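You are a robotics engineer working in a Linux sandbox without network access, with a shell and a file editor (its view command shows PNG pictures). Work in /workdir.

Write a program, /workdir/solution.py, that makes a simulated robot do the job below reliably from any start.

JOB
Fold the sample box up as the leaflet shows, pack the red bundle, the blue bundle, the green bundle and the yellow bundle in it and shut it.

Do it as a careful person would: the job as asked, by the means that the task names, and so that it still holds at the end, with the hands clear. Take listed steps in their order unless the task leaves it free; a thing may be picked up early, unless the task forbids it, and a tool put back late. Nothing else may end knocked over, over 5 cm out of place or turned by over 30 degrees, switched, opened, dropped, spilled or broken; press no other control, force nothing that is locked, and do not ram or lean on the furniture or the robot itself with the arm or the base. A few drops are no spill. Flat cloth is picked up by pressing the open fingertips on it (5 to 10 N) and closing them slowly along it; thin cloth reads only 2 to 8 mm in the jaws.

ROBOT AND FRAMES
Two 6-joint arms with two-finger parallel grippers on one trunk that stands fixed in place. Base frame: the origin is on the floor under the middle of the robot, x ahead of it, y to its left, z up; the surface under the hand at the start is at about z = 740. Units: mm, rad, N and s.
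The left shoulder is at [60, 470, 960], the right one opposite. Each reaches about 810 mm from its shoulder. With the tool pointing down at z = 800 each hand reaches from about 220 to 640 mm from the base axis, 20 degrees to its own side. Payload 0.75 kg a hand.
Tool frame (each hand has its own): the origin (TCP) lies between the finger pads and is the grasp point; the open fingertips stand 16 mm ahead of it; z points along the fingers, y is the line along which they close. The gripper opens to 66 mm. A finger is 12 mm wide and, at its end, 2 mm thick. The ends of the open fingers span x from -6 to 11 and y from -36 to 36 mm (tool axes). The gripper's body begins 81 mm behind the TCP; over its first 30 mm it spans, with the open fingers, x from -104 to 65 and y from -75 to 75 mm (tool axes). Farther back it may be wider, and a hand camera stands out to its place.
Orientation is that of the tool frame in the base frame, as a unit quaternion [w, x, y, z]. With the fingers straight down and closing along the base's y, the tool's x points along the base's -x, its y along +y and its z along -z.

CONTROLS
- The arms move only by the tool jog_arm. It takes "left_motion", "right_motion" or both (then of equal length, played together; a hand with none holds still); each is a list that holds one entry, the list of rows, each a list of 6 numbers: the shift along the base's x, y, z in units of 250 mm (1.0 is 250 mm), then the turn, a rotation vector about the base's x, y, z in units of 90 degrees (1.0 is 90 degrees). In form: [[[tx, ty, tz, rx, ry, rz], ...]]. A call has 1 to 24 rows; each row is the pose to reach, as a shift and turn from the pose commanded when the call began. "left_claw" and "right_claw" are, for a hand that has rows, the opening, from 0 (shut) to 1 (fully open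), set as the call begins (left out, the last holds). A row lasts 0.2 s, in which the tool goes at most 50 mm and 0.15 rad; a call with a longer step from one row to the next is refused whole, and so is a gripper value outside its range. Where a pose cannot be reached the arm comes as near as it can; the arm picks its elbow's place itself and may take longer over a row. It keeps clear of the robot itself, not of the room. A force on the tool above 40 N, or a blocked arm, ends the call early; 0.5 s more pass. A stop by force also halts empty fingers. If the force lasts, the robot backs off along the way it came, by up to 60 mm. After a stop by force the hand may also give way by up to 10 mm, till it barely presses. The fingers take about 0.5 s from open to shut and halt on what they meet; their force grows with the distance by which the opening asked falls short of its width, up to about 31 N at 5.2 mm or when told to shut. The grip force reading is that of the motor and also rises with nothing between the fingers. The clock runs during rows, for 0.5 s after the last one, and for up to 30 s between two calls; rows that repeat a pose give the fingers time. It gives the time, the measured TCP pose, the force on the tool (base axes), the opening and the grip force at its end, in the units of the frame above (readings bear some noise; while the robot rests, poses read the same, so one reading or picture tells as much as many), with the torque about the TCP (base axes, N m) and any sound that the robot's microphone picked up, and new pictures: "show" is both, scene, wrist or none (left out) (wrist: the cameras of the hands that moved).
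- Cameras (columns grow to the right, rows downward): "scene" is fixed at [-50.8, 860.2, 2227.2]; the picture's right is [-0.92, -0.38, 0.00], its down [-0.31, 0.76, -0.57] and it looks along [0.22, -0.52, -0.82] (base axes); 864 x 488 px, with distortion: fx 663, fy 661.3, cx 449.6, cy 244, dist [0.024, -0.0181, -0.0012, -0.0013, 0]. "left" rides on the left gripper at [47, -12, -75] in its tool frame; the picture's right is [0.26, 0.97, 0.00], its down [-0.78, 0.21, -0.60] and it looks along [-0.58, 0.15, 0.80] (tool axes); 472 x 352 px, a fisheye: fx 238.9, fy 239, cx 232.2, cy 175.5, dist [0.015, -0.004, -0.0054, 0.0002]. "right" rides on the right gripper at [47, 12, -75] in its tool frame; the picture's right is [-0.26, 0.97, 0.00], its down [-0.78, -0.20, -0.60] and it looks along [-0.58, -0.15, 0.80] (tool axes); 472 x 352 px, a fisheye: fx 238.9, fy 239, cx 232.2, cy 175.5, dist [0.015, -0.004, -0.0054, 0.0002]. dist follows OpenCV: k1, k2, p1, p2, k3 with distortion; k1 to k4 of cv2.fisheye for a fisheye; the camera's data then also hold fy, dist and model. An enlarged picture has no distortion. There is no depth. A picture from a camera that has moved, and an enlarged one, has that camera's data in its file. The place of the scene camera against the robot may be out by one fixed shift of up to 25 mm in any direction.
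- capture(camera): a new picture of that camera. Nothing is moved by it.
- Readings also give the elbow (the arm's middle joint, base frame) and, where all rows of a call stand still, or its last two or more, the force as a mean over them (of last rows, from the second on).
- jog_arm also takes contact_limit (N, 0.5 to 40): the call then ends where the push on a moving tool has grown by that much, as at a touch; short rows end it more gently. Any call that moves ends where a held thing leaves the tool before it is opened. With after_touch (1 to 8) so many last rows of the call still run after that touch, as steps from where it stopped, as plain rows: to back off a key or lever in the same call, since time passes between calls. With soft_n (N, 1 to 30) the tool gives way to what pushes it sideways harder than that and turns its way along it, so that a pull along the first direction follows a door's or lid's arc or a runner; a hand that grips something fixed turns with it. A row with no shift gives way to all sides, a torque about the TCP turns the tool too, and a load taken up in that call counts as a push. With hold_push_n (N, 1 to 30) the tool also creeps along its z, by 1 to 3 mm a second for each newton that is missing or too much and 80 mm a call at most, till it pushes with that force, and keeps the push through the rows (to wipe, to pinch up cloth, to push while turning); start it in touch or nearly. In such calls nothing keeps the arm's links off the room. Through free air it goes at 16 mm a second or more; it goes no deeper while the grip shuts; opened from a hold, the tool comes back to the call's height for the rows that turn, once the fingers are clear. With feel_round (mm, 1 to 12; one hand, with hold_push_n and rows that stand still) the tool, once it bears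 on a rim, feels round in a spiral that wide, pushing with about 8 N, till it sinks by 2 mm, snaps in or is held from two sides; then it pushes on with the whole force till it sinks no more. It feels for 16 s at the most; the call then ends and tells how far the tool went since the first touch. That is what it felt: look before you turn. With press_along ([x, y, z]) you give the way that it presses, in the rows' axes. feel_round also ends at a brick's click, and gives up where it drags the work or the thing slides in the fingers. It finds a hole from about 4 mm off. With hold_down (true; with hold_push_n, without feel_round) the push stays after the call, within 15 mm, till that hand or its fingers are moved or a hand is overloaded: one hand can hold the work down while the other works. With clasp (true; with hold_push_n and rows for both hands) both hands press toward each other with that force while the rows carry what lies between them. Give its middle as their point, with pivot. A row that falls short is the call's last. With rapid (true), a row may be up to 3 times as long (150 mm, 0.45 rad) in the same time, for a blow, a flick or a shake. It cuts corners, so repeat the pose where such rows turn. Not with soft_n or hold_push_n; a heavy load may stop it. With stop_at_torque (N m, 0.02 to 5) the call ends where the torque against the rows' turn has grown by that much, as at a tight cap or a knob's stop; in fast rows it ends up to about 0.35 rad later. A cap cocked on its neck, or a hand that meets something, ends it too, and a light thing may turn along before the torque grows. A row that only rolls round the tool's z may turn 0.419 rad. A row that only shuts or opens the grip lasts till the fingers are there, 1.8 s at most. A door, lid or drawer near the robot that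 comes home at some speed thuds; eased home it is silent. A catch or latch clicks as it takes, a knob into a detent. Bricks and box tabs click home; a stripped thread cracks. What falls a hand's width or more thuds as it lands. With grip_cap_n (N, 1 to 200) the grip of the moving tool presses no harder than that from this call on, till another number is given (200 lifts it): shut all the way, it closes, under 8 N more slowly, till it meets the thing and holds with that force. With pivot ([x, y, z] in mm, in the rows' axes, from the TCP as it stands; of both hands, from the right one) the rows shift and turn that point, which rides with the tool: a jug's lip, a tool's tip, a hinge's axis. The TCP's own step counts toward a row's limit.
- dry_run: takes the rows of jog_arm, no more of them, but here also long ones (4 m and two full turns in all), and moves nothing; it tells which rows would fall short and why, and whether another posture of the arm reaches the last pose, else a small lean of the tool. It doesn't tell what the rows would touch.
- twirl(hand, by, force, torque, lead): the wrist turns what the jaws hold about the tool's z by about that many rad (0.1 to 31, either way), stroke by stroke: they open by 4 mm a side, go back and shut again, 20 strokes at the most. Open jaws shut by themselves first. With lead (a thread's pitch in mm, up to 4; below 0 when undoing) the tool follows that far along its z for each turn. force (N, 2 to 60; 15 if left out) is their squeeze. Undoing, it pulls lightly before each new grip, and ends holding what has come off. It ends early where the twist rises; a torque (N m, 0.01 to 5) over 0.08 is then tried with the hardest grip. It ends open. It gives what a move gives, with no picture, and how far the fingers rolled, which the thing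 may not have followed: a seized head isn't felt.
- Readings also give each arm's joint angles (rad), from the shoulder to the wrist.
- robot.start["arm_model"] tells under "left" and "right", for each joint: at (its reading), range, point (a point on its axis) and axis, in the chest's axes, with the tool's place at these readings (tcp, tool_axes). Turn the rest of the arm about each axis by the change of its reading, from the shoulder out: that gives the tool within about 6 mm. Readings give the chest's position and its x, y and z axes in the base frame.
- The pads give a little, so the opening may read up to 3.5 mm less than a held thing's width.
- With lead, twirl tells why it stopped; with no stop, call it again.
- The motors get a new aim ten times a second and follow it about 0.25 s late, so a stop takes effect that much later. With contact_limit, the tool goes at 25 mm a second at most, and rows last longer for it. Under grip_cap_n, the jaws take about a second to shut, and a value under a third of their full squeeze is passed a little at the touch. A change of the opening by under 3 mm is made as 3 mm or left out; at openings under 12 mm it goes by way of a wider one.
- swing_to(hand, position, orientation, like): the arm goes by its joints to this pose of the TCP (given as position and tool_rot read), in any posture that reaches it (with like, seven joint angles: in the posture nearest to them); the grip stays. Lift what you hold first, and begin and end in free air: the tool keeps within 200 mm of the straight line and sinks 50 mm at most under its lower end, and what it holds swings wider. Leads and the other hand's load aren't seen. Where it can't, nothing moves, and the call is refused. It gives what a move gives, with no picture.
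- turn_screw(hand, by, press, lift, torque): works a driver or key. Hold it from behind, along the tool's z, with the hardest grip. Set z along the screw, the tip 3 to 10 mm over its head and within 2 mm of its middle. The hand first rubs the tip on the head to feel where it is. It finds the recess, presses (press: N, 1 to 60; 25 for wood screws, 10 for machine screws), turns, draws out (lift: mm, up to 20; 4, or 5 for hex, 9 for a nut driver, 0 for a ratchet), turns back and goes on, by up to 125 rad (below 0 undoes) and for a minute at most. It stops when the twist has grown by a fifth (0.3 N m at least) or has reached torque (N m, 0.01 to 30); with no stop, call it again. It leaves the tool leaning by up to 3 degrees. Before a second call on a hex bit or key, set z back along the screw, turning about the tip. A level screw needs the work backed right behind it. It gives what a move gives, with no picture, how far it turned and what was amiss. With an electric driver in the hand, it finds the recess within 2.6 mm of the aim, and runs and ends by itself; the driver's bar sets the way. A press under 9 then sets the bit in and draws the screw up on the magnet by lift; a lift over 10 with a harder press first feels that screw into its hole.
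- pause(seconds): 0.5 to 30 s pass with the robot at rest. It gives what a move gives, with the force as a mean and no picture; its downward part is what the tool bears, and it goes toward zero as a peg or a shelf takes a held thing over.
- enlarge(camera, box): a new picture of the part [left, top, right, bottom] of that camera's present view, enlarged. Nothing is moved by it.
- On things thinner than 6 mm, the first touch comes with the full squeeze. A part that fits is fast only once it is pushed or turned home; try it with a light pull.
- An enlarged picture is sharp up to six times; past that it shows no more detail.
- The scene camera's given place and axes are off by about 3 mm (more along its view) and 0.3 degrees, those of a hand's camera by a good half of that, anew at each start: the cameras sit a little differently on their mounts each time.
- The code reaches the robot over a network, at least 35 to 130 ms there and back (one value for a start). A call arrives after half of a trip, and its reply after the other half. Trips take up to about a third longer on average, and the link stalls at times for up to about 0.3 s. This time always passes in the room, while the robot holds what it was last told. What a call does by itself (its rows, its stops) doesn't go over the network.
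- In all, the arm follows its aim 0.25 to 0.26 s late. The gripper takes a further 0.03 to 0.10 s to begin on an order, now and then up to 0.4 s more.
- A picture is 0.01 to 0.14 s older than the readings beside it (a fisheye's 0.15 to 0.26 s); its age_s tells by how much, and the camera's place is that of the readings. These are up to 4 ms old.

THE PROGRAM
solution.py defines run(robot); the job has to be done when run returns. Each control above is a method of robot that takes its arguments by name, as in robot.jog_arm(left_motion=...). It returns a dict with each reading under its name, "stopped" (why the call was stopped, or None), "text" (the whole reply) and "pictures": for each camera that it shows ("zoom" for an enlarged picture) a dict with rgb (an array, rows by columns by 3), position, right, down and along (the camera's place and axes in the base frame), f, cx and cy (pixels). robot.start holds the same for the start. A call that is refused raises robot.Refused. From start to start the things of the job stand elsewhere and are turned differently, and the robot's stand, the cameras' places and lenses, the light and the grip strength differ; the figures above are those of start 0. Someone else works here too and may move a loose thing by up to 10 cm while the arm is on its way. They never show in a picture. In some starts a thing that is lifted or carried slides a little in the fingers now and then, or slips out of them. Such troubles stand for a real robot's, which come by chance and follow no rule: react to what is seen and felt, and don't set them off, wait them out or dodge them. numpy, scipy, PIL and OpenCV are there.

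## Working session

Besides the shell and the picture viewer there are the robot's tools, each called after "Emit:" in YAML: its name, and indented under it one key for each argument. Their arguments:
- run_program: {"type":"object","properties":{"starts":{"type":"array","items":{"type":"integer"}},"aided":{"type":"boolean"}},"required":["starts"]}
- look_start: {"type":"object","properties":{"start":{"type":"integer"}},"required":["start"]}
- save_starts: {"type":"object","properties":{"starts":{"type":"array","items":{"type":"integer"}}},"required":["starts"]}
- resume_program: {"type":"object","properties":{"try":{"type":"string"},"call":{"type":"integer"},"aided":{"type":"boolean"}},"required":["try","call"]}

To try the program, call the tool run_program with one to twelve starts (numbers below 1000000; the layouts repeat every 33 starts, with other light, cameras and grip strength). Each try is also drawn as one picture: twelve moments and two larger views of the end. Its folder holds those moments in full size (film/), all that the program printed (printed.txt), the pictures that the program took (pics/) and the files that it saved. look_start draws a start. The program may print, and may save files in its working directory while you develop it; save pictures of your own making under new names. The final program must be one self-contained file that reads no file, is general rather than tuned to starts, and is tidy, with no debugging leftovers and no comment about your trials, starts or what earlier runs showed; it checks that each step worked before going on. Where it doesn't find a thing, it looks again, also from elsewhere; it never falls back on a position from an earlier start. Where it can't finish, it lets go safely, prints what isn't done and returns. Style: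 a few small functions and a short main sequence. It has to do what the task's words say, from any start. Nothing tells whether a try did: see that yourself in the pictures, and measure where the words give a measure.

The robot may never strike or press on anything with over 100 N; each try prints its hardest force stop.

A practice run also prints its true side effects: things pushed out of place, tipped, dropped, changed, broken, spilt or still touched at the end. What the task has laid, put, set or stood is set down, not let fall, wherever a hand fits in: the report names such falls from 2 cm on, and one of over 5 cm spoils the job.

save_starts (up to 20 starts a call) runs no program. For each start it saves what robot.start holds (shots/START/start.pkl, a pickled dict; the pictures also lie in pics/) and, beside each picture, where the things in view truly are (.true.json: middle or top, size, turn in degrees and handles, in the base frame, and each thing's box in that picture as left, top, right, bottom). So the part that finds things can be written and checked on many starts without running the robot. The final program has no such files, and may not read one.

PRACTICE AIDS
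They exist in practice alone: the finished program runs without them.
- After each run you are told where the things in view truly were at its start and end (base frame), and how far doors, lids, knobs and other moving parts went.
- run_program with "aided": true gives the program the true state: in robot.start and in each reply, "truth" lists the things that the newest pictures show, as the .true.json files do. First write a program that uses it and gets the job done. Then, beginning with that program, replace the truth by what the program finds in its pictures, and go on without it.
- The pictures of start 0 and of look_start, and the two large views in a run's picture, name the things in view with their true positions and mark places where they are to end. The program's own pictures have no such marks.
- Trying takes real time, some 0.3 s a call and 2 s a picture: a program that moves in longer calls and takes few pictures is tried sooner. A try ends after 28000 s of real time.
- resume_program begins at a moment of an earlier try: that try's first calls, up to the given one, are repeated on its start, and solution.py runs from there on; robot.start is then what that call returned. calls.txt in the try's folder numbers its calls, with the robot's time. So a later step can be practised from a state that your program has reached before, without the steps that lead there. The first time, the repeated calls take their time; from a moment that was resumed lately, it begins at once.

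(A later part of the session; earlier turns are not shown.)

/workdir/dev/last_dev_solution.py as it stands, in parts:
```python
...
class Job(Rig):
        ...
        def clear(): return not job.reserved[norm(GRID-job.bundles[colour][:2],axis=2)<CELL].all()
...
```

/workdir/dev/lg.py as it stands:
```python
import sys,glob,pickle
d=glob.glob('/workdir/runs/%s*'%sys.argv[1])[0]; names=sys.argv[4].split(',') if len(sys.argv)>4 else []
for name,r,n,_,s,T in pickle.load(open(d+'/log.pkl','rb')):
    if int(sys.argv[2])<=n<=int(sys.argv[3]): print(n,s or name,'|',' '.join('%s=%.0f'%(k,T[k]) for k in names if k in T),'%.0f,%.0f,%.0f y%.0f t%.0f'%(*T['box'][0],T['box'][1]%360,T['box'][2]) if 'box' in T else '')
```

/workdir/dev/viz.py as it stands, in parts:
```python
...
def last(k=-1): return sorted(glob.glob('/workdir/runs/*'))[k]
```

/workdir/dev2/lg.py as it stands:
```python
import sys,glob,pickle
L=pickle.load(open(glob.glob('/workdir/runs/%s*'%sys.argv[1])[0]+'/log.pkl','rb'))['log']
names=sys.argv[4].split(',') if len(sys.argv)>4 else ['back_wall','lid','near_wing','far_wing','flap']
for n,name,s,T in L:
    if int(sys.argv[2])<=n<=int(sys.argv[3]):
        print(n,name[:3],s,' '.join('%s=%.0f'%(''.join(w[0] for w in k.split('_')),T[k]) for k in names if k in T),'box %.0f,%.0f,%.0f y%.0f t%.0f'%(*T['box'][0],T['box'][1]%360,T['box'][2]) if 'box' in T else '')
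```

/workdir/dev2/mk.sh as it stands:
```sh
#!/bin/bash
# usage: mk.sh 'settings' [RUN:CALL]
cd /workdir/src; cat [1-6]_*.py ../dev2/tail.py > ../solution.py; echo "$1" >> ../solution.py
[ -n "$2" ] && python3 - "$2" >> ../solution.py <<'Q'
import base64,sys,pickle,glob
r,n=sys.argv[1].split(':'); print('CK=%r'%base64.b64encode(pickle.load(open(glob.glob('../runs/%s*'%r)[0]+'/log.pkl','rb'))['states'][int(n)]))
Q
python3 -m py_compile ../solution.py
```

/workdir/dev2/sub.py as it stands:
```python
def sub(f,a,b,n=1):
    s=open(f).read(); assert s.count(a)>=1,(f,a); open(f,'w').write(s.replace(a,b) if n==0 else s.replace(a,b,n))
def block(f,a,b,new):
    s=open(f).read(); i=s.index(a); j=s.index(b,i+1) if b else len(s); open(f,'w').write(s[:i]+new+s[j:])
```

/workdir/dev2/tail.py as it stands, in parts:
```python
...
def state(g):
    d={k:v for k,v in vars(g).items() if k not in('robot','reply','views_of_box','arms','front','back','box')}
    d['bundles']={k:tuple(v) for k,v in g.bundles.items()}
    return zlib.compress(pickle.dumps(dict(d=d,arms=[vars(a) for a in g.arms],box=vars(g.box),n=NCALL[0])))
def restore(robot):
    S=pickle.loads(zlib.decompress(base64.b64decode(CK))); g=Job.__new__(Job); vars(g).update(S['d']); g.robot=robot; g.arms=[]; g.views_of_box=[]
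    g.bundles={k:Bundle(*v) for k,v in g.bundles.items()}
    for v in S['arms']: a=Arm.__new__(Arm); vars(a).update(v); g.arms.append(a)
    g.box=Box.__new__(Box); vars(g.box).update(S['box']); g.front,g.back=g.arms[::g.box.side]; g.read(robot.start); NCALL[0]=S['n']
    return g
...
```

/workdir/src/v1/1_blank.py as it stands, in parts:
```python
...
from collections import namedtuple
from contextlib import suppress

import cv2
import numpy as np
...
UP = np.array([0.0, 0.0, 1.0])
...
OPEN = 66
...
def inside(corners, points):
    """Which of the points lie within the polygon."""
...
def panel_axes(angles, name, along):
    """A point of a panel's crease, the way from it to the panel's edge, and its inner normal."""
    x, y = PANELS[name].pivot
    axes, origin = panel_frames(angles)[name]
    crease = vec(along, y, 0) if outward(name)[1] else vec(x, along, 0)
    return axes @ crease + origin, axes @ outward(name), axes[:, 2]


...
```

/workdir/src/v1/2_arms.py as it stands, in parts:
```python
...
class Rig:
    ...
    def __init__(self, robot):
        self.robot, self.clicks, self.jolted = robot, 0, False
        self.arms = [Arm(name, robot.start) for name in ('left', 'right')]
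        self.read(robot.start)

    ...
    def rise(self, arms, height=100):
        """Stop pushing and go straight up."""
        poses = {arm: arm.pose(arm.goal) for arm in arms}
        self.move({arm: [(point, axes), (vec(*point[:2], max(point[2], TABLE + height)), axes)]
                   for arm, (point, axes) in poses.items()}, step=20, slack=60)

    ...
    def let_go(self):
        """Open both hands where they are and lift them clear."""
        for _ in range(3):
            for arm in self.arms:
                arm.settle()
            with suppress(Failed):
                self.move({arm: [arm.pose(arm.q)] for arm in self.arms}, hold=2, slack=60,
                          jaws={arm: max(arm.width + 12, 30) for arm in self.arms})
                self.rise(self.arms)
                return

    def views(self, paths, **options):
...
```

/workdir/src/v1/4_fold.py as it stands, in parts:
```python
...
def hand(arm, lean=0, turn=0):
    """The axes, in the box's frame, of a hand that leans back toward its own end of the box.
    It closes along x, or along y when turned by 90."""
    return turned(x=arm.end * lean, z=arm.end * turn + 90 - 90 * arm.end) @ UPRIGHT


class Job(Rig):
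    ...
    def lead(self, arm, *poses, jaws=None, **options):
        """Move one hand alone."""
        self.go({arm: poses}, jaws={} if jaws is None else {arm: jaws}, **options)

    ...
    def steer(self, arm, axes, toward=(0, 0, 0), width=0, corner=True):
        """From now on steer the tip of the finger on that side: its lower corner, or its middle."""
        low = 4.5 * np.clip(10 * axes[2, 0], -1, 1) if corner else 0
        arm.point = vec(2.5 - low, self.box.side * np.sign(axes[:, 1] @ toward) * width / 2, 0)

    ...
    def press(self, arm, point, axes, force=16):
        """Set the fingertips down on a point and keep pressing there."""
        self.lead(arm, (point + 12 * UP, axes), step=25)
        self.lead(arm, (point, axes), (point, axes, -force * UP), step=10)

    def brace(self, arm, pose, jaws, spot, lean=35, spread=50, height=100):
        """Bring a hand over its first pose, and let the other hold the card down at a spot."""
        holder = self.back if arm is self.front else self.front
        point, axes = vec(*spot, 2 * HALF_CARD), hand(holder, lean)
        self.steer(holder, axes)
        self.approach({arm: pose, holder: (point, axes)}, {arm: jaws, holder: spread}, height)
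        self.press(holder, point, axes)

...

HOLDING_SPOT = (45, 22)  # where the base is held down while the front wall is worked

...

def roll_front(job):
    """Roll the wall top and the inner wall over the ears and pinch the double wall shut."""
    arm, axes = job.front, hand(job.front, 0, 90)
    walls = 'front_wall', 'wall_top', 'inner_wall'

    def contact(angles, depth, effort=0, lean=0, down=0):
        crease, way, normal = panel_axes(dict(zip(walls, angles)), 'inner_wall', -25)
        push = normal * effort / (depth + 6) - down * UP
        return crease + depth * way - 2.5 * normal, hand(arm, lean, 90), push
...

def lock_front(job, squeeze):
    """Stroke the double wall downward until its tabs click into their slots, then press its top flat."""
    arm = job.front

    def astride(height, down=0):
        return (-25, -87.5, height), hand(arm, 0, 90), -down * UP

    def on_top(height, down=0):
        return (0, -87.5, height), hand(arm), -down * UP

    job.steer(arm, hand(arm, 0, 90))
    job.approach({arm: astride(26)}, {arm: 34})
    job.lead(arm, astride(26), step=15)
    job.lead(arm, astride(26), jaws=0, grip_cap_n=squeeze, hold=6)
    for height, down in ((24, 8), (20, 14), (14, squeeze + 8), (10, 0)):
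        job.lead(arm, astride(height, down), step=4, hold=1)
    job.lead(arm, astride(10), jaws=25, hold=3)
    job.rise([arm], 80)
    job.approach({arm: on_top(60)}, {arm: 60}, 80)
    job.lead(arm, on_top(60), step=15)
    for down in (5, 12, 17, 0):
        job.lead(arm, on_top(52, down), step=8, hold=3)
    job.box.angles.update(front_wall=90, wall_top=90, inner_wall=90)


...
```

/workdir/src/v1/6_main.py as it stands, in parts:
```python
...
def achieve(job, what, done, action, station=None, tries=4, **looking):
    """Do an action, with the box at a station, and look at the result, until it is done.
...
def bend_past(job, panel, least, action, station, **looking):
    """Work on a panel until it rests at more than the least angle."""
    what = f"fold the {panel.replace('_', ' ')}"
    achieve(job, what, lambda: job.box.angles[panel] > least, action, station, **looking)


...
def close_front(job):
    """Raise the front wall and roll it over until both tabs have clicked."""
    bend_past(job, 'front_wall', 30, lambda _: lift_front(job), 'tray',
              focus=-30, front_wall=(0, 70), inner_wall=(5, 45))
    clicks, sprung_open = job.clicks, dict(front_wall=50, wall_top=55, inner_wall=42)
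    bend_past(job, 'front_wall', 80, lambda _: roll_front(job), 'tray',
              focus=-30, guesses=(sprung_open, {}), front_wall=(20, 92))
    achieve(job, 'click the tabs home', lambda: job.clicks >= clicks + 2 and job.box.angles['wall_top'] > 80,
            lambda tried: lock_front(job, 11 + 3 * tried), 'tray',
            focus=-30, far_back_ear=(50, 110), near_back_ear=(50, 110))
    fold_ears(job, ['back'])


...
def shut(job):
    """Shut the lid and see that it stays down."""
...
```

Emit:
run_program:
  starts: [1023,1051]
  aided: true

```text
start 1023: the program ran to its end; ended at 662 s after 297 calls; force stops 0; side effects: none; picture: runs/072_start1023/film.png
truly, at the start (base frame, mm): sample box middle [393.0, -12.0, 741.0], turned -179.0 degrees; bundle middle [324.0, 312.0, 752.0], turned -68.0 degrees; sample box inside top [393.0, -14.0, 743.0], turned -179.0 degrees; bundle middle [404.0, 286.0, 752.0], turned 99.0 degrees; bundle middle [435.0, -564.0, 752.0], turned 33.0 degrees; bundle middle [312.0, -465.0, 752.0], turned -85.0 degrees; sample box front wall middle [390.0, 104.0, 741.0], turned to -0.0 degrees (shut 90.0, open 0.0); sample box wall top middle [389.0, 132.0, 741.0], turned to -0.0 degrees (shut 90.0, open 0.0); sample box right side middle [271.0, -15.0, 741.0], turned to 0.0 degrees (shut 90.0, open 0.0); sample box right front ear middle [269.0, 102.0, 741.0], turned to -0.0 degrees (shut 90.0, open 0.0); sample box inner wall middle [388.0, 159.0, 741.0], turned to 0.0 degrees (shut 90.0, open 0.0); sample box left side middle [514.0, -9.0, 741.0], turned to 0.0 degrees (shut 90.0, open 0.0); sample box left front ear middle [511.0, 108.0, 741.0], turned to -0.0 degrees (shut 90.0, open 0.0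); sample box back wall middle [395.0, -129.0, 741.0], turned to -0.0 degrees (shut 90.0, open 0.0); sample box lid middle [398.0, -240.0, 741.0], turned to 0.0 degrees (shut 90.0, open 0.0); sample box right back ear middle [274.0, -131.0, 741.0], turned to 0.0 degrees (shut 90.0, open 0.0)
truly, at the end (base frame, mm): sample box middle [397.0, 147.0, 742.0], turned 180.0 degrees; bundle middle [324.0, 312.0, 752.0], turned -68.0 degrees; sample box inside top [397.0, 146.0, 743.0], turned 180.0 degrees; bundle middle [466.0, 323.0, 752.0], turned -180.0 degrees; bundle middle [435.0, -564.0, 752.0], turned 33.0 degrees; bundle middle [312.0, -465.0, 752.0], turned -85.0 degrees; sample box wall top middle [397.0, 236.0, 791.0], turned to 88.8 degrees (shut 90.0, open 0.0); sample box inner wall middle [397.0, 232.0, 767.0], turned to 90.4 degrees (shut 90.0, open 0.0); sample box front wall middle [397.0, 239.0, 766.0], turned to 89.4 degrees (shut 90.0, open 0.0); sample box right side middle [301.0, 148.0, 766.0], turned to 90.7 degrees (shut 90.0, open 0.0); sample box lid middle [395.0, -80.0, 741.0], turned to 0.0 degrees (shut 90.0, open 0.0); sample box left lid wing middle [506.0, -84.0, 746.0], turned to 13.2 degrees (shut 90.0, open 0.0); sample box left back ear middle [465.0, 58.0, 766.0], turned to 88.4 degrees (shut 90.0, open 0.0); sample box back wall middle [396.0, 31.0, 742.0], turned to -0.0 degrees (shut 90.0, open 0.0); sample box lid flap middle [395.0, -185.0, 748.0], turned to 19.4 degrees (shut 90.0, open 0.0); sample box right back ear middle [327.0, 62.0, 766.0], turned to 94.9 degrees (shut 90.0, open 0.0)
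truly, parts that move: sample box front wall turns from 90 (shut) to 0 (open) degrees: -0 at the start, -0.1 to 90.5 on the way, 89.4 at the end; sample box wall top turns from 90 (shut) to 0 (open) degrees: -0 at the start, -0.1 to 97.9 on the way, 88.8 at the end; sample box right side turns from 90 (shut) to 0 (open) degrees: 0 at the start, 0 to 157.8 on the way, 90.7 at the end; sample box right front ear turns from 90 (shut) to 0 (open) degrees: -0 at the start, -68.7 to 152.1 on the way, 89.6 at the end; sample box inner wall turns from 90 (shut) to 0 (open) degrees: 0 at the start, 0 to 109.2 on the way, 90.4 at the end; sample box left side turns from 90 (shut) to 0 (open) degrees: 0 at the start, 0 to 160.1 on the way, 90.1 at the end; sample box left front ear turns from 90 (shut) to 0 (open) degrees: -0 at the start, -75.9 to 148.9 on the way, 89.6 at the end; sample box back wall turns from 90 (shut) to 0 (open) degrees: -0 at the start, -0 to 0.1 on the way, -0 at the end
ok 297

start 1051: the program ran to its end; ended at 670 s after 315 calls; force stops 4, the hardest at 40 N; side effects: none; picture: runs/072_start1051/film.png
truly, at the start (base frame, mm): sample box middle [409.0, -71.0, 741.0], turned 31.0 degrees; bundle middle [633.0, 291.0, 752.0], turned 128.0 degrees; sample box inside top [408.0, -69.0, 743.0], turned 31.0 degrees; bundle middle [427.0, 497.0, 752.0], turned 52.0 degrees; bundle middle [392.0, -345.0, 752.0], turned -71.0 degrees; bundle middle [620.0, -361.0, 752.0], turned -169.0 degrees; sample box left side middle [305.0, -133.0, 741.0], turned to 0.0 degrees (shut 90.0, open 0.0); sample box lid middle [293.0, 125.0, 741.0], turned to -0.0 degrees (shut 90.0, open 0.0); sample box left lid wing middle [196.0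, 71.0, 741.0], turned to 0.0 degrees (shut 90.0, open 0.0); sample box back wall middle [350.0, 29.0, 741.0], turned to -0.0 degrees (shut 90.0, open 0.0); sample box left front ear middle [365.0, -234.0, 741.0], turned to -0.0 degrees (shut 90.0, open 0.0); sample box left back ear middle [246.0, -33.0, 741.0], turned to 0.0 degrees (shut 90.0, open 0.0); sample box lid flap middle [239.0, 216.0, 741.0], turned to 0.0 degrees (shut 90.0, open 0.0); sample box front wall middle [468.0, -171.0, 741.0], turned to -0.0 degrees (shut 90.0, open 0.0); sample box right lid wing middle [387.0, 184.0, 741.0], turned to 0.0 degrees (shut 90.0, open 0.0); sample box wall top middle [483.0, -195.0, 741.0], turned to -0.0 degrees (shut 90.0, open 0.0)
truly, at the end (base frame, mm): sample box middle [403.0, -48.0, 742.0], turned 0.0 degrees; bundle middle [633.0, 291.0, 752.0], turned 128.0 degrees; sample box inside top [403.0, -46.0, 743.0], turned 0.0 degrees; bundle middle [427.0, 497.0, 752.0], turned 52.0 degrees; bundle middle [392.0, -345.0, 752.0], turned -71.0 degrees; bundle middle [620.0, -361.0, 752.0], turned -169.0 degrees; sample box inner wall middle [403.0, -150.0, 802.0], turned to 31.0 degrees (shut 90.0, open 0.0); sample box wall top middle [403.0, -169.0, 783.0], turned to 55.8 degrees (shut 90.0, open 0.0); sample box left back ear middle [333.0, 40.0, 766.0], turned to 90.1 degrees (shut 90.0, open 0.0); sample box right front ear middle [470.0, -136.0, 765.0], turned to 88.4 degrees (shut 90.0, open 0.0); sample box front wall middle [403.0, -155.0, 761.0], turned to 51.2 degrees (shut 90.0, open 0.0); sample box back wall middle [402.0, 69.0, 741.0], turned to -0.0 degrees (shut 90.0, open 0.0); sample box right back ear middle [471.0, 41.0, 765.0],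 turned to 89.1 degrees (shut 90.0, open 0.0); sample box left side middle [306.0, -48.0, 766.0], turned to 90.4 degrees (shut 90.0, open 0.0); sample box left front ear middle [336.0, -137.0, 766.0], turned to 87.6 degrees (shut 90.0, open 0.0); sample box left lid wing middle [292.0, 182.0, 748.0], turned to 20.4 degrees (shut 90.0, open 0.0)
truly, parts that move: sample box left side turns from 90 (shut) to 0 (open) degrees: 0 at the start, 0 to 153.3 on the way, 90.4 at the end; sample box lid turns from 90 (shut) to 0 (open) degrees: -0 at the start, -0 to -0 on the way, 0 at the end; sample box left lid wing turns from 90 (shut) to 0 (open) degrees: 0 at the start, 0 to 44.2 on the way, 20.4 at the end; sample box back wall turns from 90 (shut) to 0 (open) degrees: -0 at the start, -0.1 to 3.2 on the way, -0 at the end; sample box left front ear turns from 90 (shut) to 0 (open) degrees: -0 at the start, -53.8 to 150.1 on the way, 87.6 at the end; sample box left back ear turns from 90 (shut) to 0 (open) degrees: 0 at the start, -53.7 to 162.7 on the way, 90.1 at the end; sample box lid flap turns from 90 (shut) to 0 (open) degrees: 0 at the start, 0 to 40.9 on the way, 19.3 at the end; sample box front wall turns from 90 (shut) to 0 (open) degrees: -0 at the start, -0.1 to 90.5 on the way, 51.2 at the end
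FAILED could not fold the front wall
```

```bash
cd /workdir; tail -16 runs/072_start1051/out.txt | cut -c1-200; python3 dev2/lg.py 072_start1051 228 275 front_wall,wall_top,inner_wall | cut -c1-150
```

```text
   look 160 397,-49,360.0 d(3.5,2.1,-0.0)
   look 178 397,-51,359.8 d(2.8,1.6,-0.2) far_front_ear=88/87
   look 196 397,-52,359.7 d(3.2,1.3,-0.3) near_front_ear=81/86
   look 214 398,-50,0.2 d(2.7,1.3,0.2) far_back_ear=87/90
   look 232 399,-48,0.0 d(2.8,0.6,0.0) near_back_ear=91/93
STEP roll the front wall over 232
   look 245 399,-50,0.1 d(3.2,1.5,0.1) front_wall=48/48 inner_wall=20/18
Trouble in trying to fold the front wall: stopped in row 5 (right hand): the force on the tool passed its limit at 40 N (the readings are from after the stop); the commanded pose is now the measured o
   look 265 404,-51,359.2 d(2.5,1.5,0.2) front_wall=46/47 inner_wall=38/30 near_front_ear=80/87
Trouble in trying to fold the front wall: stopped in row 3 (right hand): the force on the tool passed its limit at 40 N (the readings are from after the stop); the commanded pose is now the measured o
   look 281 406,-51,359.6 d(3.6,1.1,-0.4) front_wall=52/51 inner_wall=38/31 near_front_ear=80/88
Trouble in trying to fold the front wall: stopped in row 3 (right hand): the force on the tool passed its limit at 40 N (the readings are from after the stop); the commanded pose is now the measured o
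   look 297 406,-51,359.8 d(2.8,0.1,-0.2) front_wall=52/51 inner_wall=38/31 near_front_ear=80/88
Trouble in trying to fold the front wall: stopped in row 3 (right hand): the force on the tool passed its limit at 40 N (the readings are from after the stop); the commanded pose is now the measured o
   look 313 406,-47,0.2 d(2.7,1.4,0.2) front_wall=51/51 inner_wall=38/31 near_front_ear=80/88
FAILED could not fold the front wall
228 jog l 113,45,32 e 1,0,-4 F -8,-9,-7 w62   fw=0 wt=-0 iw=17 box 396,-49,741 y0 t0
229 jog l 113,44,98 e 1,-1,-2 F 1,0,-7 w62   fw=0 wt=-0 iw=17 box 396,-49,741 y0 t0
230 jog l 81,41,101 e 0,-2,-0 F -0,-1,-6 w62  r -26,-9,92 e -1,0,-3 F -1,-0,-6 w50   fw=0 wt=-0 iw=17 box 396,-49,742 y0 t0
231 jog l -51,145,149 e -0,-0,-1 F 10,7,1 w66  r 51,-146,149 e 0,-1,-1 F -8,7,-2 w66   fw=0 wt=-0 iw=17 box 396,-49,742 y0 t0
232 jog l 50,144,147 e 1,-1,-3 F -9,-9,-1 w66  r -48,-145,148 e 1,0,-2 F 10,-4,0 w66   fw=0 wt=-0 iw=17 box 396,-49,742 y0 t0
233 jog l 44,22,99 e -1,0,-1 F 6,9,3 w30  r -24,-193,98 e 1,-2,-2 F 3,-2,3 w56   fw=0 wt=-0 iw=17 box 396,-49,742 y0 t0
234 jog l 43,21,18 e -2,-1,3 F -0,1,4 w30   fw=0 wt=-0 iw=17 box 396,-49,742 y0 t0
235 jog l 45,21,2 e -0,-1,-1 F 4,6,23 w30   fw=0 wt=-0 iw=17 box 396,-50,741 y0 t0
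236 jog r -25,-201,2 e 0,-1,-2 F -1,2,2 w56   fw=0 wt=-0 iw=17 box 396,-50,741 y0 t0
237 jog r -25,-193,4 e 0,-2,-0 F 9,-12,5 w57   fw=-0 wt=0 iw=16 box 396,-50,741 y0 t0
238 jog r -25,-93,87 e -0,-17,2 F 8,-10,3 w56   fw=74 wt=10 iw=31 box 396,-50,741 y0 t0
239 jog r -25,-72,86 e -0,4,1 F 8,-10,3 w56   fw=89 wt=9 iw=30 box 396,-50,741 y0 t0
240 pau  fw=90 wt=8 iw=29 box 396,-50,741 y0 t0
241 jog r -24,-165,50 e 1,-1,-3 F -9,8,-4 w56   fw=48 wt=1 iw=18 box 396,-50,741 y0 t0
242 jog r -25,-165,108 e -0,-1,-2 F 0,1,-6 w56   fw=48 wt=1 iw=18 box 396,-50,741 y0 t0
243 jog l 45,16,120 e 0,0,-2 F -1,0,-5 w30  r -29,-136,120 e -1,-0,-2 F -1,0,-6 w56   fw=48 wt=1 iw=18 box 396,-51,742 y0 t0
244 jog l -49,114,157 e 1,-1,-0 F 13,10,-2 w66  r 51,-175,157 e 1,0,-0 F -6,6,-1 w66   fw=48 wt=1 iw=18 box 396,-51,742 y0 t0
245 jog l 51,115,154 e 1,-0,-3 F -11,-10,-1 w66  r -49,-175,156 e 0,0,-1 F 11,-5,-0 w66   fw=48 wt=1 iw=18 box 396,-51,742 y0 t0
246 jog l 45,23,118 e -0,1,-2 F 7,8,2 w30  r -24,-182,119 e 1,-0,-1 F -10,4,-4 w62   fw=48 wt=1 iw=18 box 396,-51,742 y0 t0
247 jog l 47,24,13 e 2,2,-2 F 6,8,4 w30   fw=48 wt=1 iw=18 box 396,-51,742 y0 t0
248 jog l 44,22,2 e -1,-0,-1 F 1,4,23 w30   fw=48 wt=1 iw=18 box 396,-51,741 y0 t0
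249 jog r -25,-169,59 e -0,-1,-1 F -0,-2,5 w62   fw=48 wt=1 iw=18 box 396,-51,741 y0 t0
250 jog r -23,-86,71 e 2,0,-2 F 9,-9,4 w62   fw=90 wt=6 iw=23 box 396,-51,741 y0 t0
251 jog r -23,-72,56 e 2,1,-5 F 6,-5,8 w62   fw=90 wt=47 iw=38 box 396,-51,741 y0 t0
252 jog r -23,-77,43 e 2,-5,-6 F 7,-1,11 w62   fw=85 wt=86 iw=38 box 396,-51,741 y0 t0
253 jog r -23,-78,36 e 2,-6,-7 F -2,9,11 w63   fw=88 wt=97 iw=53 box 396,-51,741 y0 t0
254 jog r -28,-64,21 e -3,-8,-5 F 7,-6,5 w62   fw=88 wt=96 iw=46 box 396,-51,741 y0 t0
255 jog r -28,-67,17 e -3,-8,-7 F 3,-2,7 w50   fw=89 wt=97 iw=55 box 396,-51,741 y0 t0
256 jog r -27,-71,14 e -2,-11,-9 F 7,-6,5 w38   fw=89 wt=97 iw=62 box 396,-51,741 y0 t0
257 jog r -24,-66,14 e 1,-3,-7 F 6,-8,3 w30   fw=88 wt=96 iw=54 box 396,-53,741 y0 t0
258 jog r -23,-81,3 e 0,0,0 F -4,3,1 w29   fw=89 wt=96 iw=59 box 396,-53,741 y0 t0
259 jog l 44,21,3 e -0,0,-0 F 2,3,1 w42  r -23,-80,3 e -0,1,-0 F -5,5,0 w42   fw=86 wt=86 iw=46 box 396,-58,741 y0 t0
260 jog l 45,21,96 e 0,0,-4 F -1,0,-5 w42  r -21,-82,96 e 1,-1,-4 F 1,0,-6 w48   fw=61 wt=64 iw=39 box 399,-53,794 y359 t13
261 jog l 45,16,120 e 0,1,-4 F -1,1,-6 w42  r -24,-82,120 e 1,-1,-5 F -0,1,-6 w46   fw=48 wt=55 iw=58 box 399,-47,815 y359 t17
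262 jog l -49,115,158 e 1,-0,-1 F 12,10,-2 w66  r 52,-176,158 e 2,-1,-2 F -7,7,-1 w66   fw=47 wt=55 iw=30 box 402,-52,742 y359 t0
263 jog l 52,117,157 e 2,2,-3 F -4,-4,-2 w66  r -49,-174,159 e 1,1,-1 F 11,-5,-1 w66   fw=47 wt=55 iw=30 box 402,-52,742 y359 t0
264 swi  fw=47 wt=55 iw=30 box 402,-52,742 y359 t0
265 swi  fw=47 wt=55 iw=30 box 402,-52,742 y359 t0
266 jog l 44,22,120 e -1,0,0 F 7,9,2 w30  r -23,-160,118 e 2,-0,-2 F -10,4,-4 w62   fw=47 wt=55 iw=30 box 402,-52,742 y359 t0
267 jog l 47,25,14 e 2,3,-1 F 7,7,4 w30   fw=47 wt=55 iw=30 box 402,-52,742 y359 t0
268 jog l 44,23,2 e -1,1,-1 F -1,1,24 w30   fw=47 wt=55 iw=30 box 402,-53,741 y359 t0
269 jog r -23,-146,56 e 2,-2,-2 F 7,-3,5 w62   fw=47 wt=55 iw=30 box 402,-53,741 y359 t0
270 jog r -18,-80,70 e 7,6,-3 F 7,-5,3 w62   fw=60 wt=59 iw=30 box 402,-53,741 y359 t0
271 jog r -16,-74,51 e 9,-0,-9 F 8,-7,8 w62   fw=59 wt=76 iw=41 box 402,-53,741 y359 t0
272 jog r -16,-73,50 e 9,-1,1 F 14,-7,22 w62   fw=60 wt=66 iw=53 box 402,-53,741 y359 t0
273 jog r -17,-73,49 e 8,-0,6 F 5,5,29 w62   fw=61 wt=61 iw=58 box 402,-53,741 y359 t0
274 jog r -19,-69,50 e 0,0,0 F -7,6,2 w61   fw=62 wt=69 iw=49 box 404,-52,741 y0 t0
275 jog l 43,22,3 e -1,-1,1 F -2,-1,0 w42  r -19,-70,49 e 1,-0,-1 F -3,3,-0 w66   fw=64 wt=72 iw=45 box 404,-52,741 y0 t0
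```

```bash
cd /workdir/src; python3 - <<'E'
import sys; sys.path.insert(0,'../dev2')
from sub import *
block('4_fold.py','def roll_front(job):','def lock_front','''def roll_contact(arm, angles, depth, effort=0, lean=0, down=0):
    """The pose of a fingertip on the inner wall, for these angles of front wall, wall top and inner wall."""
    crease, way, normal = panel_axes(dict(zip(DOUBLE_WALL, angles)), 'inner_wall', -25)
    push = normal * effort / (depth + 6) - down * UP
    return crease + depth * way - 2.5 * normal, hand(arm, lean, 90), push


def start_roll(job):
    """Push the straight front wall upright and bend its upper part over the ears."""
    arm, contact = job.front, partial(roll_contact, job.front)
    point, axes, _ = first = contact([job.box.angles[name] for name in DOUBLE_WALL], 18, 0, 30)
    job.steer(arm, axes, (0, 1, 0), 62)
    job.brace(arm, (point - [0, 45, 0], axes), 62, HOLDING_SPOT, spread=30, height=120)
    job.lead(arm, (point - [0, 30, 0], axes), step=15)
    for stage in ([first, contact((70, 8, 26), 18, 60, 30), contact((86, 10, 30), 18, 90, 25)],
                  [contact((88, 25, 38), 17, 180, 20), contact((88, 40, 44), 16, 200, 15)],
                  [contact((88, 55, 46), 15, 220, 8), contact((88, 70, 46), 15, 220)],
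                  [contact((89, 85, 46), 15, 220)]):
        job.lead(arm, *stage, step=6, hold=3)


def restart_roll(job):
    """Push a front wall that has sprung open upright with the outer finger, and bring the inner
    finger down on its upper part."""
    arm, start = job.front, job.box.angles['front_wall']

    def contact(angle, lean=45, force=5):
        crease, way, normal = panel_axes(dict(front_wall=angle), 'front_wall', -25)
        return crease + 38 * way - 2.5 * normal, hand(arm, lean, 90), force * normal

    point, axes, _ = contact(start - 8)
    before = point - 35 * axes[:, 2], axes
    job.steer(arm, axes, (0, -1, 0), OPEN)
    job.brace(arm, before, OPEN, HOLDING_SPOT, spread=30, height=120)
    job.lead(arm, before, (point, axes), step=15)
    job.lead(arm, *map(contact, np.linspace(start, 90, 5)), step=6, hold=3)
    job.steer(arm, axes, (0, -1, 0), 32)
    job.lead(arm, contact(90), jaws=32, step=8, hold=2)
    job.lead(arm, contact(90, lean=0), step=6, hold=3)


def roll_front(job):
    """Roll the wall top and the inner wall over the ears and pinch the double wall shut."""
    arm, axes, contact = job.front, hand(job.front, 0, 90), partial(roll_contact, job.front)
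    if job.box.angles['wall_top'] < 30:
        start_roll(job)
    else:
        restart_roll(job)
    job.steer(arm, axes, (0, 1, 0), 62)
    job.lead(arm, contact((89, 85, 46), 28, 200), contact((89, 85, 50), 39, 200), jaws=62, step=6, hold=3)
    for inner, width, effort in ((52, 50, 200), (55, 38, 200), (60, 30, 0)):
        job.steer(arm, axes, (0, 1, 0), width)
        job.lead(arm, contact((90, 88, inner), 37, effort, down=4), jaws=width, step=8, hold=2)

    job.steer(arm, axes)
    job.lead(arm, ((-25, -79, 15), axes), ((-25, -79, 6), axes, -4 * UP), step=4, hold=1)
    job.lead(arm, ((-25, -79, 6), axes, -10 * UP), hold=3)
    for y in (-86, -88, -90, -92):
        job.lead(arm, ((-25, y, 5), axes, -3 * UP), jaws=0, step=8, hold=12)
        if arm.width < 11:
            break
    job.lead(arm, ((-25, -87, 10), axes), jaws=25, hold=3)
    job.rise([arm], 110)
    job.box.angles.update(front_wall=90, wall_top=72, inner_wall=107)


''')
sub('4_fold.py',"HOLDING_SPOT = (45, 22)","DOUBLE_WALL = 'front_wall', 'wall_top', 'inner_wall'\nHOLDING_SPOT = (45, 22)")
sub('1_blank.py',"from contextlib import suppress\n","from contextlib import suppress\nfrom functools import partial\n")
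sub('2_arms.py',"        self.robot, self.clicks, self.jolted = robot, 0, False\n","        self.robot, self.clicks, self.jolted, self.holder = robot, 0, False, None\n")
sub('2_arms.py','''"""Open both hands where they are and lift them clear."""''','''"""Open both hands where they are and lift them clear, the one that holds the box down last."""''')
sub('2_arms.py',"""                self.rise(self.arms)
                return
""","""                for arm in sorted(self.arms, key=lambda which: which is self.holder):
                    self.rise([arm])
                return
""")
sub('4_fold.py',"""        self.lead(arm, (point + 12 * UP, axes), step=25)
""","""        self.holder = arm
        self.lead(arm, (point + 12 * UP, axes), step=25)
""")
block('6_main.py',"    clicks, sprung_open = job.clicks","    achieve(job, 'click the tabs","""    clicks = job.clicks
    guesses = [dict(zip(DOUBLE_WALL, angles)) for angles in ((46, 1, 19), (50, 55, 35), (90, 72, 107))]
    bend_past(job, 'front_wall', 80, lambda _: roll_front(job), 'tray',
              focus=-30, guesses=guesses, front_wall=(20, 92))
""")
E
sed -i "s/g=Job.__new__(Job); vars(g).update(S\['d'\])/g=Job.__new__(Job); vars(g).update(S['d']); g.holder=None/; s/'front','back','box')}/'front','back','box','holder')}/" ../dev2/tail.py
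../dev2/mk.sh '
def to_lid(job): move_box(job,"lid")
STEPS=dict(list(STEPS.items())[:6],to_lid=to_lid); FIRST=5' 072_start1051:265
```

```text
(no output)
```

Emit:
resume_program:
  try: "072_start1051"
  call: 265
  aided: true

```text
start 1051: the program ran to its end; ended at 759 s after 89 calls; force stops 2, the hardest at 40 N; side effects: none; picture: runs/073_start1051/film.png
truly, at the start (base frame, mm): sample box middle [409.0, -71.0, 741.0], turned 31.0 degrees; bundle middle [633.0, 291.0, 752.0], turned 128.0 degrees; sample box inside top [408.0, -69.0, 743.0], turned 31.0 degrees; bundle middle [427.0, 497.0, 752.0], turned 52.0 degrees; bundle middle [392.0, -345.0, 752.0], turned -71.0 degrees; bundle middle [620.0, -361.0, 752.0], turned -169.0 degrees; sample box left side middle [305.0, -133.0, 741.0], turned to 0.0 degrees (shut 90.0, open 0.0); sample box lid middle [293.0, 125.0, 741.0], turned to -0.0 degrees (shut 90.0, open 0.0); sample box left lid wing middle [196.0, 71.0, 741.0], turned to 0.0 degrees (shut 90.0, open 0.0); sample box back wall middle [350.0, 29.0, 741.0], turned to -0.0 degrees (shut 90.0, open 0.0); sample box left front ear middle [365.0, -234.0, 741.0], turned to -0.0 degrees (shut 90.0, open 0.0); sample box left back ear middle [246.0, -33.0, 741.0], turned to 0.0 degrees (shut 90.0, open 0.0); sample box lid flap middle [239.0, 216.0, 741.0], turned to 0.0 degrees (shut 90.0, open 0.0); sample box front wall middle [468.0, -171.0, 741.0], turned to -0.0 degrees (shut 90.0, open 0.0); sample box right lid wing middle [387.0, 184.0, 741.0], turned to 0.0 degrees (shut 90.0, open 0.0); sample box wall top middle [483.0, -195.0, 741.0], turned to -0.0 degrees (shut 90.0, open 0.0)
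truly, at the end (base frame, mm): sample box middle [401.0, -55.0, 742.0], turned 0.0 degrees; bundle middle [633.0, 291.0, 752.0], turned 128.0 degrees; sample box inside top [402.0, -53.0, 743.0], turned 0.0 degrees; bundle middle [427.0, 497.0, 752.0], turned 52.0 degrees; bundle middle [392.0, -345.0, 752.0], turned -71.0 degrees; bundle middle [620.0, -361.0, 752.0], turned -169.0 degrees; sample box inner wall middle [401.0, -160.0, 803.0], turned to 55.5 degrees (shut 90.0, open 0.0); sample box wall top middle [400.0, -177.0, 784.0], turned to 30.2 degrees (shut 90.0, open 0.0); sample box left back ear middle [333.0, 34.0, 766.0], turned to 90.1 degrees (shut 90.0, open 0.0); sample box right front ear middle [467.0, -145.0, 765.0], turned to 88.6 degrees (shut 90.0, open 0.0); sample box front wall middle [401.0, -162.0, 761.0], turned to 52.0 degrees (shut 90.0, open 0.0); sample box back wall middle [402.0, 61.0, 741.0], turned to -0.0 degrees (shut 90.0, open 0.0); sample box left side middle [305.0, -54.0, 766.0], turned to 90.4 degrees (shut 90.0, open 0.0); sample box right back ear middle [470.0, 33.0, 765.0], turned to 89.1 degrees (shut 90.0, open 0.0); sample box left lid wing middle [294.0, 176.0, 748.0], turned to 20.4 degrees (shut 90.0, open 0.0); sample box left front ear middle [334.0, -144.0, 766.0], turned to 87.6 degrees (shut 90.0, open 0.0)
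truly, parts that move: sample box left side turns from 90 (shut) to 0 (open) degrees: 0 at the start, 0 to 153.3 on the way, 90.4 at the end; sample box lid turns from 90 (shut) to 0 (open) degrees: -0 at the start, -0 to -0 on the way, -0 at the end; sample box left lid wing turns from 90 (shut) to 0 (open) degrees: 0 at the start, 0 to 44.2 on the way, 20.4 at the end; sample box back wall turns from 90 (shut) to 0 (open) degrees: -0 at the start, -0.1 to 3.2 on the way, -0 at the end; sample box left front ear turns from 90 (shut) to 0 (open) degrees: -0 at the start, -53.8 to 150.1 on the way, 87.6 at the end; sample box left back ear turns from 90 (shut) to 0 (open) degrees: 0 at the start, -53.7 to 162.7 on the way, 90.1 at the end; sample box lid flap turns from 90 (shut) to 0 (open) degrees: 0 at the start, 0 to 40.9 on the way, 19.2 at the end; sample box front wall turns from 90 (shut) to 0 (open) degrees: -0 at the start, -0.1 to 90.5 on the way, 52 at the end
FAILED could not fold the front wall
```

```bash
cd /workdir; d=$(ls -d runs/* | tail -1); cat $d/out.txt | cut -c1-200; python3 dev2/lg.py $(basename $d) 268 292 front_wall,wall_top,inner_wall | cut -c1-150
```

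```text
   look 268 405,-51,359.2 d(2.6,1.2,0.2) inner_wall=37/30 near_front_ear=80/87
STEP roll the front wall over 268
   look 287 409,-49,1.7 d(3.4,0.5,-0.3) front_wall=52/52 wall_top=2/24 near_front_ear=80/87
   look 307 409,-49,1.7 d(3.4,0.6,-0.3) front_wall=53/52 wall_top=57/42 inner_wall=37/63 near_front_ear=80/88
   look 326 413,-45,4.0 d(2.9,1.5,0.0) front_wall=52/52 wall_top=1/20 inner_wall=19/43 near_front_ear=80/87
   look 334 402,-54,358.9 d(3.2,0.5,-0.1) wall_top=2/20 inner_wall=19/44 near_front_ear=80/87
Trouble in trying to fold the front wall: stopped in row 4 (right hand): the force on the tool passed its limit at 40 N (the readings are from after the stop); the commanded pose is now the measured o
   look 351 405,-54,359.3 d(3.8,0.6,-0.7) front_wall=52/52 wall_top=52/30 inner_wall=33/56 near_front_ear=80/88
FAILED could not fold the front wall
268 jog l 52,204,148 e 0,-1,-2 F -9,-7,-1 w66  r -52,-85,150 e -0,-1,-0 F 11,-8,-1 w66   fw=47 wt=55 iw=30 box 402,-52,742 y359 t0
269 jog l 44,23,120 e -1,1,-0 F 7,9,1 w30  r -24,-148,119 e 1,-0,-1 F -10,4,-4 w66   fw=47 wt=55 iw=30 box 402,-52,742 y359 t0
270 jog l 46,23,15 e 1,1,-0 F 4,5,4 w30   fw=47 wt=55 iw=30 box 402,-52,742 y359 t0
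271 jog l 45,22,2 e 0,-0,-1 F 6,7,23 w30   fw=47 wt=55 iw=30 box 402,-53,741 y359 t0
272 jog r -24,-123,24 e 1,-1,-0 F 6,-4,6 w66   fw=47 wt=55 iw=30 box 402,-53,741 y359 t0
273 jog r -22,-94,39 e 3,0,-1 F 11,-14,6 w66   fw=90 wt=55 iw=30 box 402,-53,741 y359 t0
274 jog r -22,-89,41 e 3,5,1 F -3,-1,4 w32   fw=90 wt=55 iw=30 box 406,-48,741 y2 t0
275 jog r -21,-88,40 e 4,6,1 F 12,-15,2 w33   fw=90 wt=79 iw=38 box 406,-48,741 y2 t0
276 jog r -29,-69,18 e -4,-13,-8 F 8,-8,3 w62   fw=52 wt=56 iw=31 box 406,-48,741 y2 t0
277 jog r -26,-76,10 e -1,-17,-14 F 6,-6,4 w50   fw=52 wt=56 iw=31 box 406,-49,741 y2 t0
278 jog r -26,-79,8 e -1,-19,-15 F 9,-9,4 w38   fw=53 wt=56 iw=31 box 406,-49,741 y2 t0
279 jog r -26,-75,11 e -1,-12,-9 F 5,-9,3 w31   fw=68 wt=43 iw=25 box 406,-49,741 y2 t0
280 jog r -27,-87,2 e -2,-8,-4 F -5,1,11 w30   fw=71 wt=41 iw=24 box 406,-49,741 y2 t0
281 jog r -27,-87,2 e -2,-8,-4 F 1,-3,16 w30   fw=71 wt=41 iw=24 box 406,-49,741 y2 t0
282 jog r -29,-90,15 e -4,-4,10 F -2,-0,10 w3   fw=84 wt=0 iw=20 box 406,-49,741 y2 t0
283 jog r -26,-92,12 e -1,-5,2 F 0,-1,-2 w25   fw=69 wt=20 iw=23 box 406,-49,741 y2 t0
284 jog r -27,-90,107 e -2,-3,-3 F -1,-0,-6 w25   fw=52 wt=24 iw=25 box 406,-49,741 y2 t0
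285 jog l 44,17,120 e -1,1,-2 F -0,0,-6 w30  r -30,-90,119 e -3,-3,-3 F -0,0,-6 w25   fw=52 wt=24 iw=25 box 406,-49,742 y2 t0
286 jog l -48,115,158 e 0,-0,1 F 13,11,-3 w66  r 49,-176,157 e 1,0,-0 F -8,7,-2 w66   fw=52 wt=24 iw=25 box 406,-49,742 y2 t0
287 jog l 54,115,155 e 2,0,-2 F -10,-9,-1 w66  r -52,-176,156 e -0,-1,-1 F 10,-5,-1 w66   fw=52 wt=24 iw=25 box 406,-49,742 y2 t0
288 jog l 45,25,117 e 0,3,-3 F 4,6,3 w30  r -25,-178,119 e 0,0,-1 F -10,3,-5 w62   fw=52 wt=24 iw=25 box 406,-49,742 y2 t0
289 jog l 46,24,13 e 1,2,-2 F 6,7,5 w30   fw=52 wt=24 iw=25 box 406,-49,742 y2 t0
290 jog l 44,21,2 e -1,-1,-1 F -0,1,22 w30   fw=52 wt=24 iw=25 box 406,-50,741 y2 t0
291 jog r -25,-165,62 e 0,-2,-0 F 0,-2,4 w62   fw=52 wt=24 iw=25 box 406,-50,741 y2 t0
292 jog r -20,-81,71 e 5,5,-3 F 9,-6,3 w62   fw=76 wt=38 iw=31 box 406,-50,741 y2 t0
```

```bash
cd /workdir/src; python3 - <<'E'
import sys; sys.path.insert(0,'../dev2')
from sub import *
block('4_fold.py','def roll_contact(','def lock_front','''def start_roll(job):
    """Push the straight front wall upright, and its upper part over the ears and down inside."""
    arm = job.front

    def contact(angles, depth, effort=0, lean=0, down=0):
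        crease, way, normal = panel_axes(dict(zip(DOUBLE_WALL, angles)), 'inner_wall', -25)
        push = normal * effort / (depth + 6) - down * UP
        return crease + depth * way - 2.5 * normal, hand(arm, lean, 90), push

    point, axes, _ = first = contact([job.box.angles[name] for name in DOUBLE_WALL], 18, 0, 30)
    job.steer(arm, axes, (0, 1, 0), 62)
    job.brace(arm, (point - [0, 45, 0], axes), 62, HOLDING_SPOT, spread=30, height=120)
    job.lead(arm, (point - [0, 30, 0], axes), step=15)
    for stage in ([first, contact((70, 8, 26), 18, 60, 30), contact((86, 10, 30), 18, 90, 25)],
                  [contact((88, 25, 38), 17, 180, 20), contact((88, 40, 44), 16, 200, 15)],
                  [contact((88, 55, 46), 15, 220, 8), contact((88, 70, 46), 15, 220)],
                  [contact((89, 85, 46), 15, 220)],
                  [contact((89, 85, 46), 28, 200), contact((89, 85, 50), 39, 200)]):
        job.lead(arm, *stage, step=6, hold=3)
    for inner, width, effort in ((52, 50, 200), (55, 38, 200), (60, 30, 0)):
        job.steer(arm, axes, (0, 1, 0), width)
        job.lead(arm, contact((90, 88, inner), 37, effort, down=4), jaws=width, step=8, hold=2)


def restart_roll(job):
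    """Push a front wall that has sprung open upright with the outer finger, and its upper part down
    inside with the inner one."""
    arm, start = job.front, job.box.angles['front_wall']

    def contact(angle, force=5, lean=45, depth=38, down=0):
        crease, way, normal = panel_axes(dict(front_wall=angle), 'front_wall', -25)
        return crease + depth * way - 2.5 * normal, hand(arm, lean, 90), force * normal - down * UP

    point, axes, _ = contact(start - 8)
    before = point - 35 * axes[:, 2], axes
    job.steer(arm, axes, (0, -1, 0), OPEN)
    job.brace(arm, before, OPEN, HOLDING_SPOT, spread=30, height=120)
    job.lead(arm, before, (point, axes), step=15)
    job.lead(arm, *map(contact, np.linspace(start, 90, 5)), step=6, hold=3)
    for width, pose in ((52, contact(90, 3)), (38, contact(90, 3)), (38, contact(90, 3, lean=0, down=3)),
                        (34, contact(90, 2, 0, 26, down=6)), (30, contact(90, 0, 0, 18, down=4))):
        job.steer(arm, axes, (0, -1, 0), width)
        job.lead(arm, pose, jaws=width, step=6, hold=2)


def roll_front(job):
    """Roll the wall top and the inner wall over the ears and pinch the double wall shut."""
    arm, axes = job.front, hand(job.front, 0, 90)
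    if job.box.angles['wall_top'] < 30:
        start_roll(job)
    else:
        restart_roll(job)
    job.steer(arm, axes)
    job.lead(arm, ((-25, -79, 15), axes), ((-25, -79, 6), axes, -4 * UP), step=4, hold=1)
    job.lead(arm, ((-25, -79, 6), axes, -10 * UP), hold=3)
    for y in (-86, -88, -90, -92):
        job.lead(arm, ((-25, y, 5), axes, -3 * UP), jaws=0, step=8, hold=12)
        if arm.width < 11:
            break
    job.lead(arm, ((-25, -87, 10), axes), jaws=25, hold=3)
    job.rise([arm], 110)
    job.box.angles.update(front_wall=90, wall_top=72, inner_wall=107)


''')
sub('1_blank.py',"from functools import partial\n","")
E
../dev2/mk.sh '
def to_lid(job): move_box(job,"lid")
STEPS=dict(list(STEPS.items())[:6],to_lid=to_lid); FIRST=5' 072_start1051:265
```

```text
(no output)
```

Emit:
resume_program:
  try: "072_start1051"
  call: 265
  aided: true

```text
start 1051: the program ran to its end; ended at 662 s after 47 calls; force stops 0; side effects: none; picture: runs/074_start1051/film.png
truly, at the start (base frame, mm): sample box middle [409.0, -71.0, 741.0], turned 31.0 degrees; bundle middle [633.0, 291.0, 752.0], turned 128.0 degrees; sample box inside top [408.0, -69.0, 743.0], turned 31.0 degrees; bundle middle [427.0, 497.0, 752.0], turned 52.0 degrees; bundle middle [392.0, -345.0, 752.0], turned -71.0 degrees; bundle middle [620.0, -361.0, 752.0], turned -169.0 degrees; sample box left side middle [305.0, -133.0, 741.0], turned to 0.0 degrees (shut 90.0, open 0.0); sample box lid middle [293.0, 125.0, 741.0], turned to -0.0 degrees (shut 90.0, open 0.0); sample box left lid wing middle [196.0, 71.0, 741.0], turned to 0.0 degrees (shut 90.0, open 0.0); sample box back wall middle [350.0, 29.0, 741.0], turned to -0.0 degrees (shut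 90.0, open 0.0); sample box left front ear middle [365.0, -234.0, 741.0], turned to -0.0 degrees (shut 90.0, open 0.0); sample box left back ear middle [246.0, -33.0, 741.0], turned to 0.0 degrees (shut 90.0, open 0.0); sample box lid flap middle [239.0, 216.0, 741.0], turned to 0.0 degrees (shut 90.0, open 0.0); sample box front wall middle [468.0, -171.0, 741.0], turned to -0.0 degrees (shut 90.0, open 0.0); sample box right lid wing middle [387.0, 184.0, 741.0], turned to 0.0 degrees (shut 90.0, open 0.0); sample box wall top middle [483.0, -195.0, 741.0], turned to -0.0 degrees (shut 90.0, open 0.0)
truly, at the end (base frame, mm): sample box middle [398.0, -149.0, 741.0], turned 1.0 degrees; bundle middle [633.0, 291.0, 752.0], turned 128.0 degrees; sample box inside top [398.0, -147.0, 743.0], turned 1.0 degrees; bundle middle [427.0, 497.0, 752.0], turned 52.0 degrees; bundle middle [392.0, -345.0, 752.0], turned -71.0 degrees; bundle middle [620.0, -361.0, 752.0], turned -169.0 degrees; sample box wall top middle [400.0, -237.0, 791.0], turned to 88.8 degrees (shut 90.0, open 0.0); sample box inner wall middle [399.0, -233.0, 767.0], turned to 90.3 degrees (shut 90.0, open 0.0); sample box front wall middle [400.0, -241.0, 766.0], turned to 89.4 degrees (shut 90.0, open 0.0); sample box left lid wing middle [284.0, 80.0, 748.0], turned to 20.4 degrees (shut 90.0, open 0.0); sample box lid middle [394.0, 79.0, 741.0], turned to 0.0 degrees (shut 90.0, open 0.0); sample box right side middle [494.0, -147.0, 766.0], turned to 90.2 degrees (shut 90.0, open 0.0); sample box left back ear middle [328.0, -62.0, 766.0], turned to 90.1 degrees (shut 90.0, open 0.0); sample box back wall middle [396.0, -32.0, 741.0], turned to -0.0 degrees (shut 90.0, open 0.0); sample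 box lid flap middle [392.0, 184.0, 748.0], turned to 19.2 degrees (shut 90.0, open 0.0); sample box left side middle [302.0, -150.0, 766.0], turned to 90.0 degrees (shut 90.0, open 0.0)
truly, parts that move: sample box left side turns from 90 (shut) to 0 (open) degrees: 0 at the start, 0 to 90 on the way, 90 at the end; sample box lid turns from 90 (shut) to 0 (open) degrees: -0 at the start, -0 to -0 on the way, 0 at the end; sample box left lid wing turns from 90 (shut) to 0 (open) degrees: 0 at the start, 0 to 20.4 on the way, 20.4 at the end; sample box back wall turns from 90 (shut) to 0 (open) degrees: -0 at the start, -0.1 to -0 on the way, -0 at the end; sample box left front ear turns from 90 (shut) to 0 (open) degrees: -0 at the start, -0 to 90 on the way, 89.6 at the end; sample box left back ear turns from 90 (shut) to 0 (open) degrees: 0 at the start, 0 to 90.1 on the way, 90.1 at the end; sample box lid flap turns from 90 (shut) to 0 (open) degrees: 0 at the start, 0 to 19.2 on the way, 19.2 at the end; sample box front wall turns from 90 (shut) to 0 (open) degrees: -0 at the start, -0 to 90.5 on the way, 89.4 at the end
ok 312
```

```bash
cd /workdir; d=$(ls -d runs/* | tail -1); cat $d/out.txt | cut -c1-200; python3 dev2/lg.py $(basename $d) 272 286 front_wall,wall_top,inner_wall | cut -c1-150
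```

```text
   look 268 405,-51,359.2 d(2.5,1.2,0.2) inner_wall=37/30 near_front_ear=80/87
STEP roll the front wall over 268
   look 286 407,-49,0.6 d(3.5,1.1,-0.4) front_wall=89/90 near_front_ear=82/90
   SOUND 291 ['heard: click, click']
   look 304 407,-49,0.5 d(3.5,1.5,-0.5) near_front_ear=82/90 near_back_ear=90/90 far_back_ear=88/89
STEP to_lid 304
   look 312 401,-147,0.8 d(3.0,2.0,-0.2)
272 jog r -24,-123,24 e 1,-0,0 F 6,-5,5 w66   fw=47 wt=55 iw=30 box 402,-52,741 y359 t0
273 jog r -22,-93,40 e 3,1,0 F 7,-12,7 w66   fw=90 wt=55 iw=30 box 402,-52,741 y0 t0
274 jog r -23,-93,39 e 2,2,-0 F -3,-2,4 w52   fw=90 wt=55 iw=30 box 403,-51,741 y0 t0
275 jog r -22,-92,39 e 3,3,-1 F -1,-1,5 w38   fw=90 wt=55 iw=30 box 404,-50,741 y1 t0
276 jog r -22,-91,37 e 3,3,-2 F 9,-11,4 w38   fw=90 wt=77 iw=38 box 404,-50,741 y1 t0
277 jog r -20,-92,20 e 5,2,-7 F 0,-2,5 w34   fw=88 wt=93 iw=49 box 404,-50,741 y1 t0
278 jog r -21,-92,16 e 4,2,-4 F -1,3,6 w32   fw=90 wt=96 iw=53 box 404,-50,741 y1 t0
279 jog r -21,-78,2 e 4,1,-4 F -2,4,7 w32   fw=90 wt=97 iw=58 box 404,-50,741 y1 t0
280 jog r -21,-78,1 e 4,1,-5 F 0,3,13 w32   fw=89 wt=97 iw=58 box 404,-50,741 y1 t0
281 jog r -22,-87,2 e 3,-1,-3 F -4,6,-2 w8   fw=90 wt=70 iw=110 box 404,-50,741 y1 t0
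282 jog r -22,-90,5 e 3,-3,-5 F -6,6,-6 w25   fw=90 wt=70 iw=109 box 404,-50,741 y1 t0
283 jog r -25,-88,107 e 0,-1,-3 F -0,0,-5 w25   fw=90 wt=70 iw=108 box 404,-50,741 y1 t0
284 jog l 45,18,120 e -0,2,-2 F -1,1,-7 w30  r -28,-87,120 e -0,-0,-2 F -0,0,-5 w25   fw=90 wt=70 iw=108 box 403,-50,742 y1 t0
285 jog l -47,116,157 e 1,0,-0 F 12,11,-2 w66  r 48,-175,157 e 0,0,0 F -7,6,-1 w66   fw=90 wt=70 iw=108 box 403,-50,742 y1 t0
286 jog l 53,114,154 e 1,0,-3 F -10,-9,-1 w66  r -51,-174,156 e 1,1,-1 F 11,-5,-1 w66   fw=90 wt=70 iw=108 box 403,-50,742 y1 t0
```

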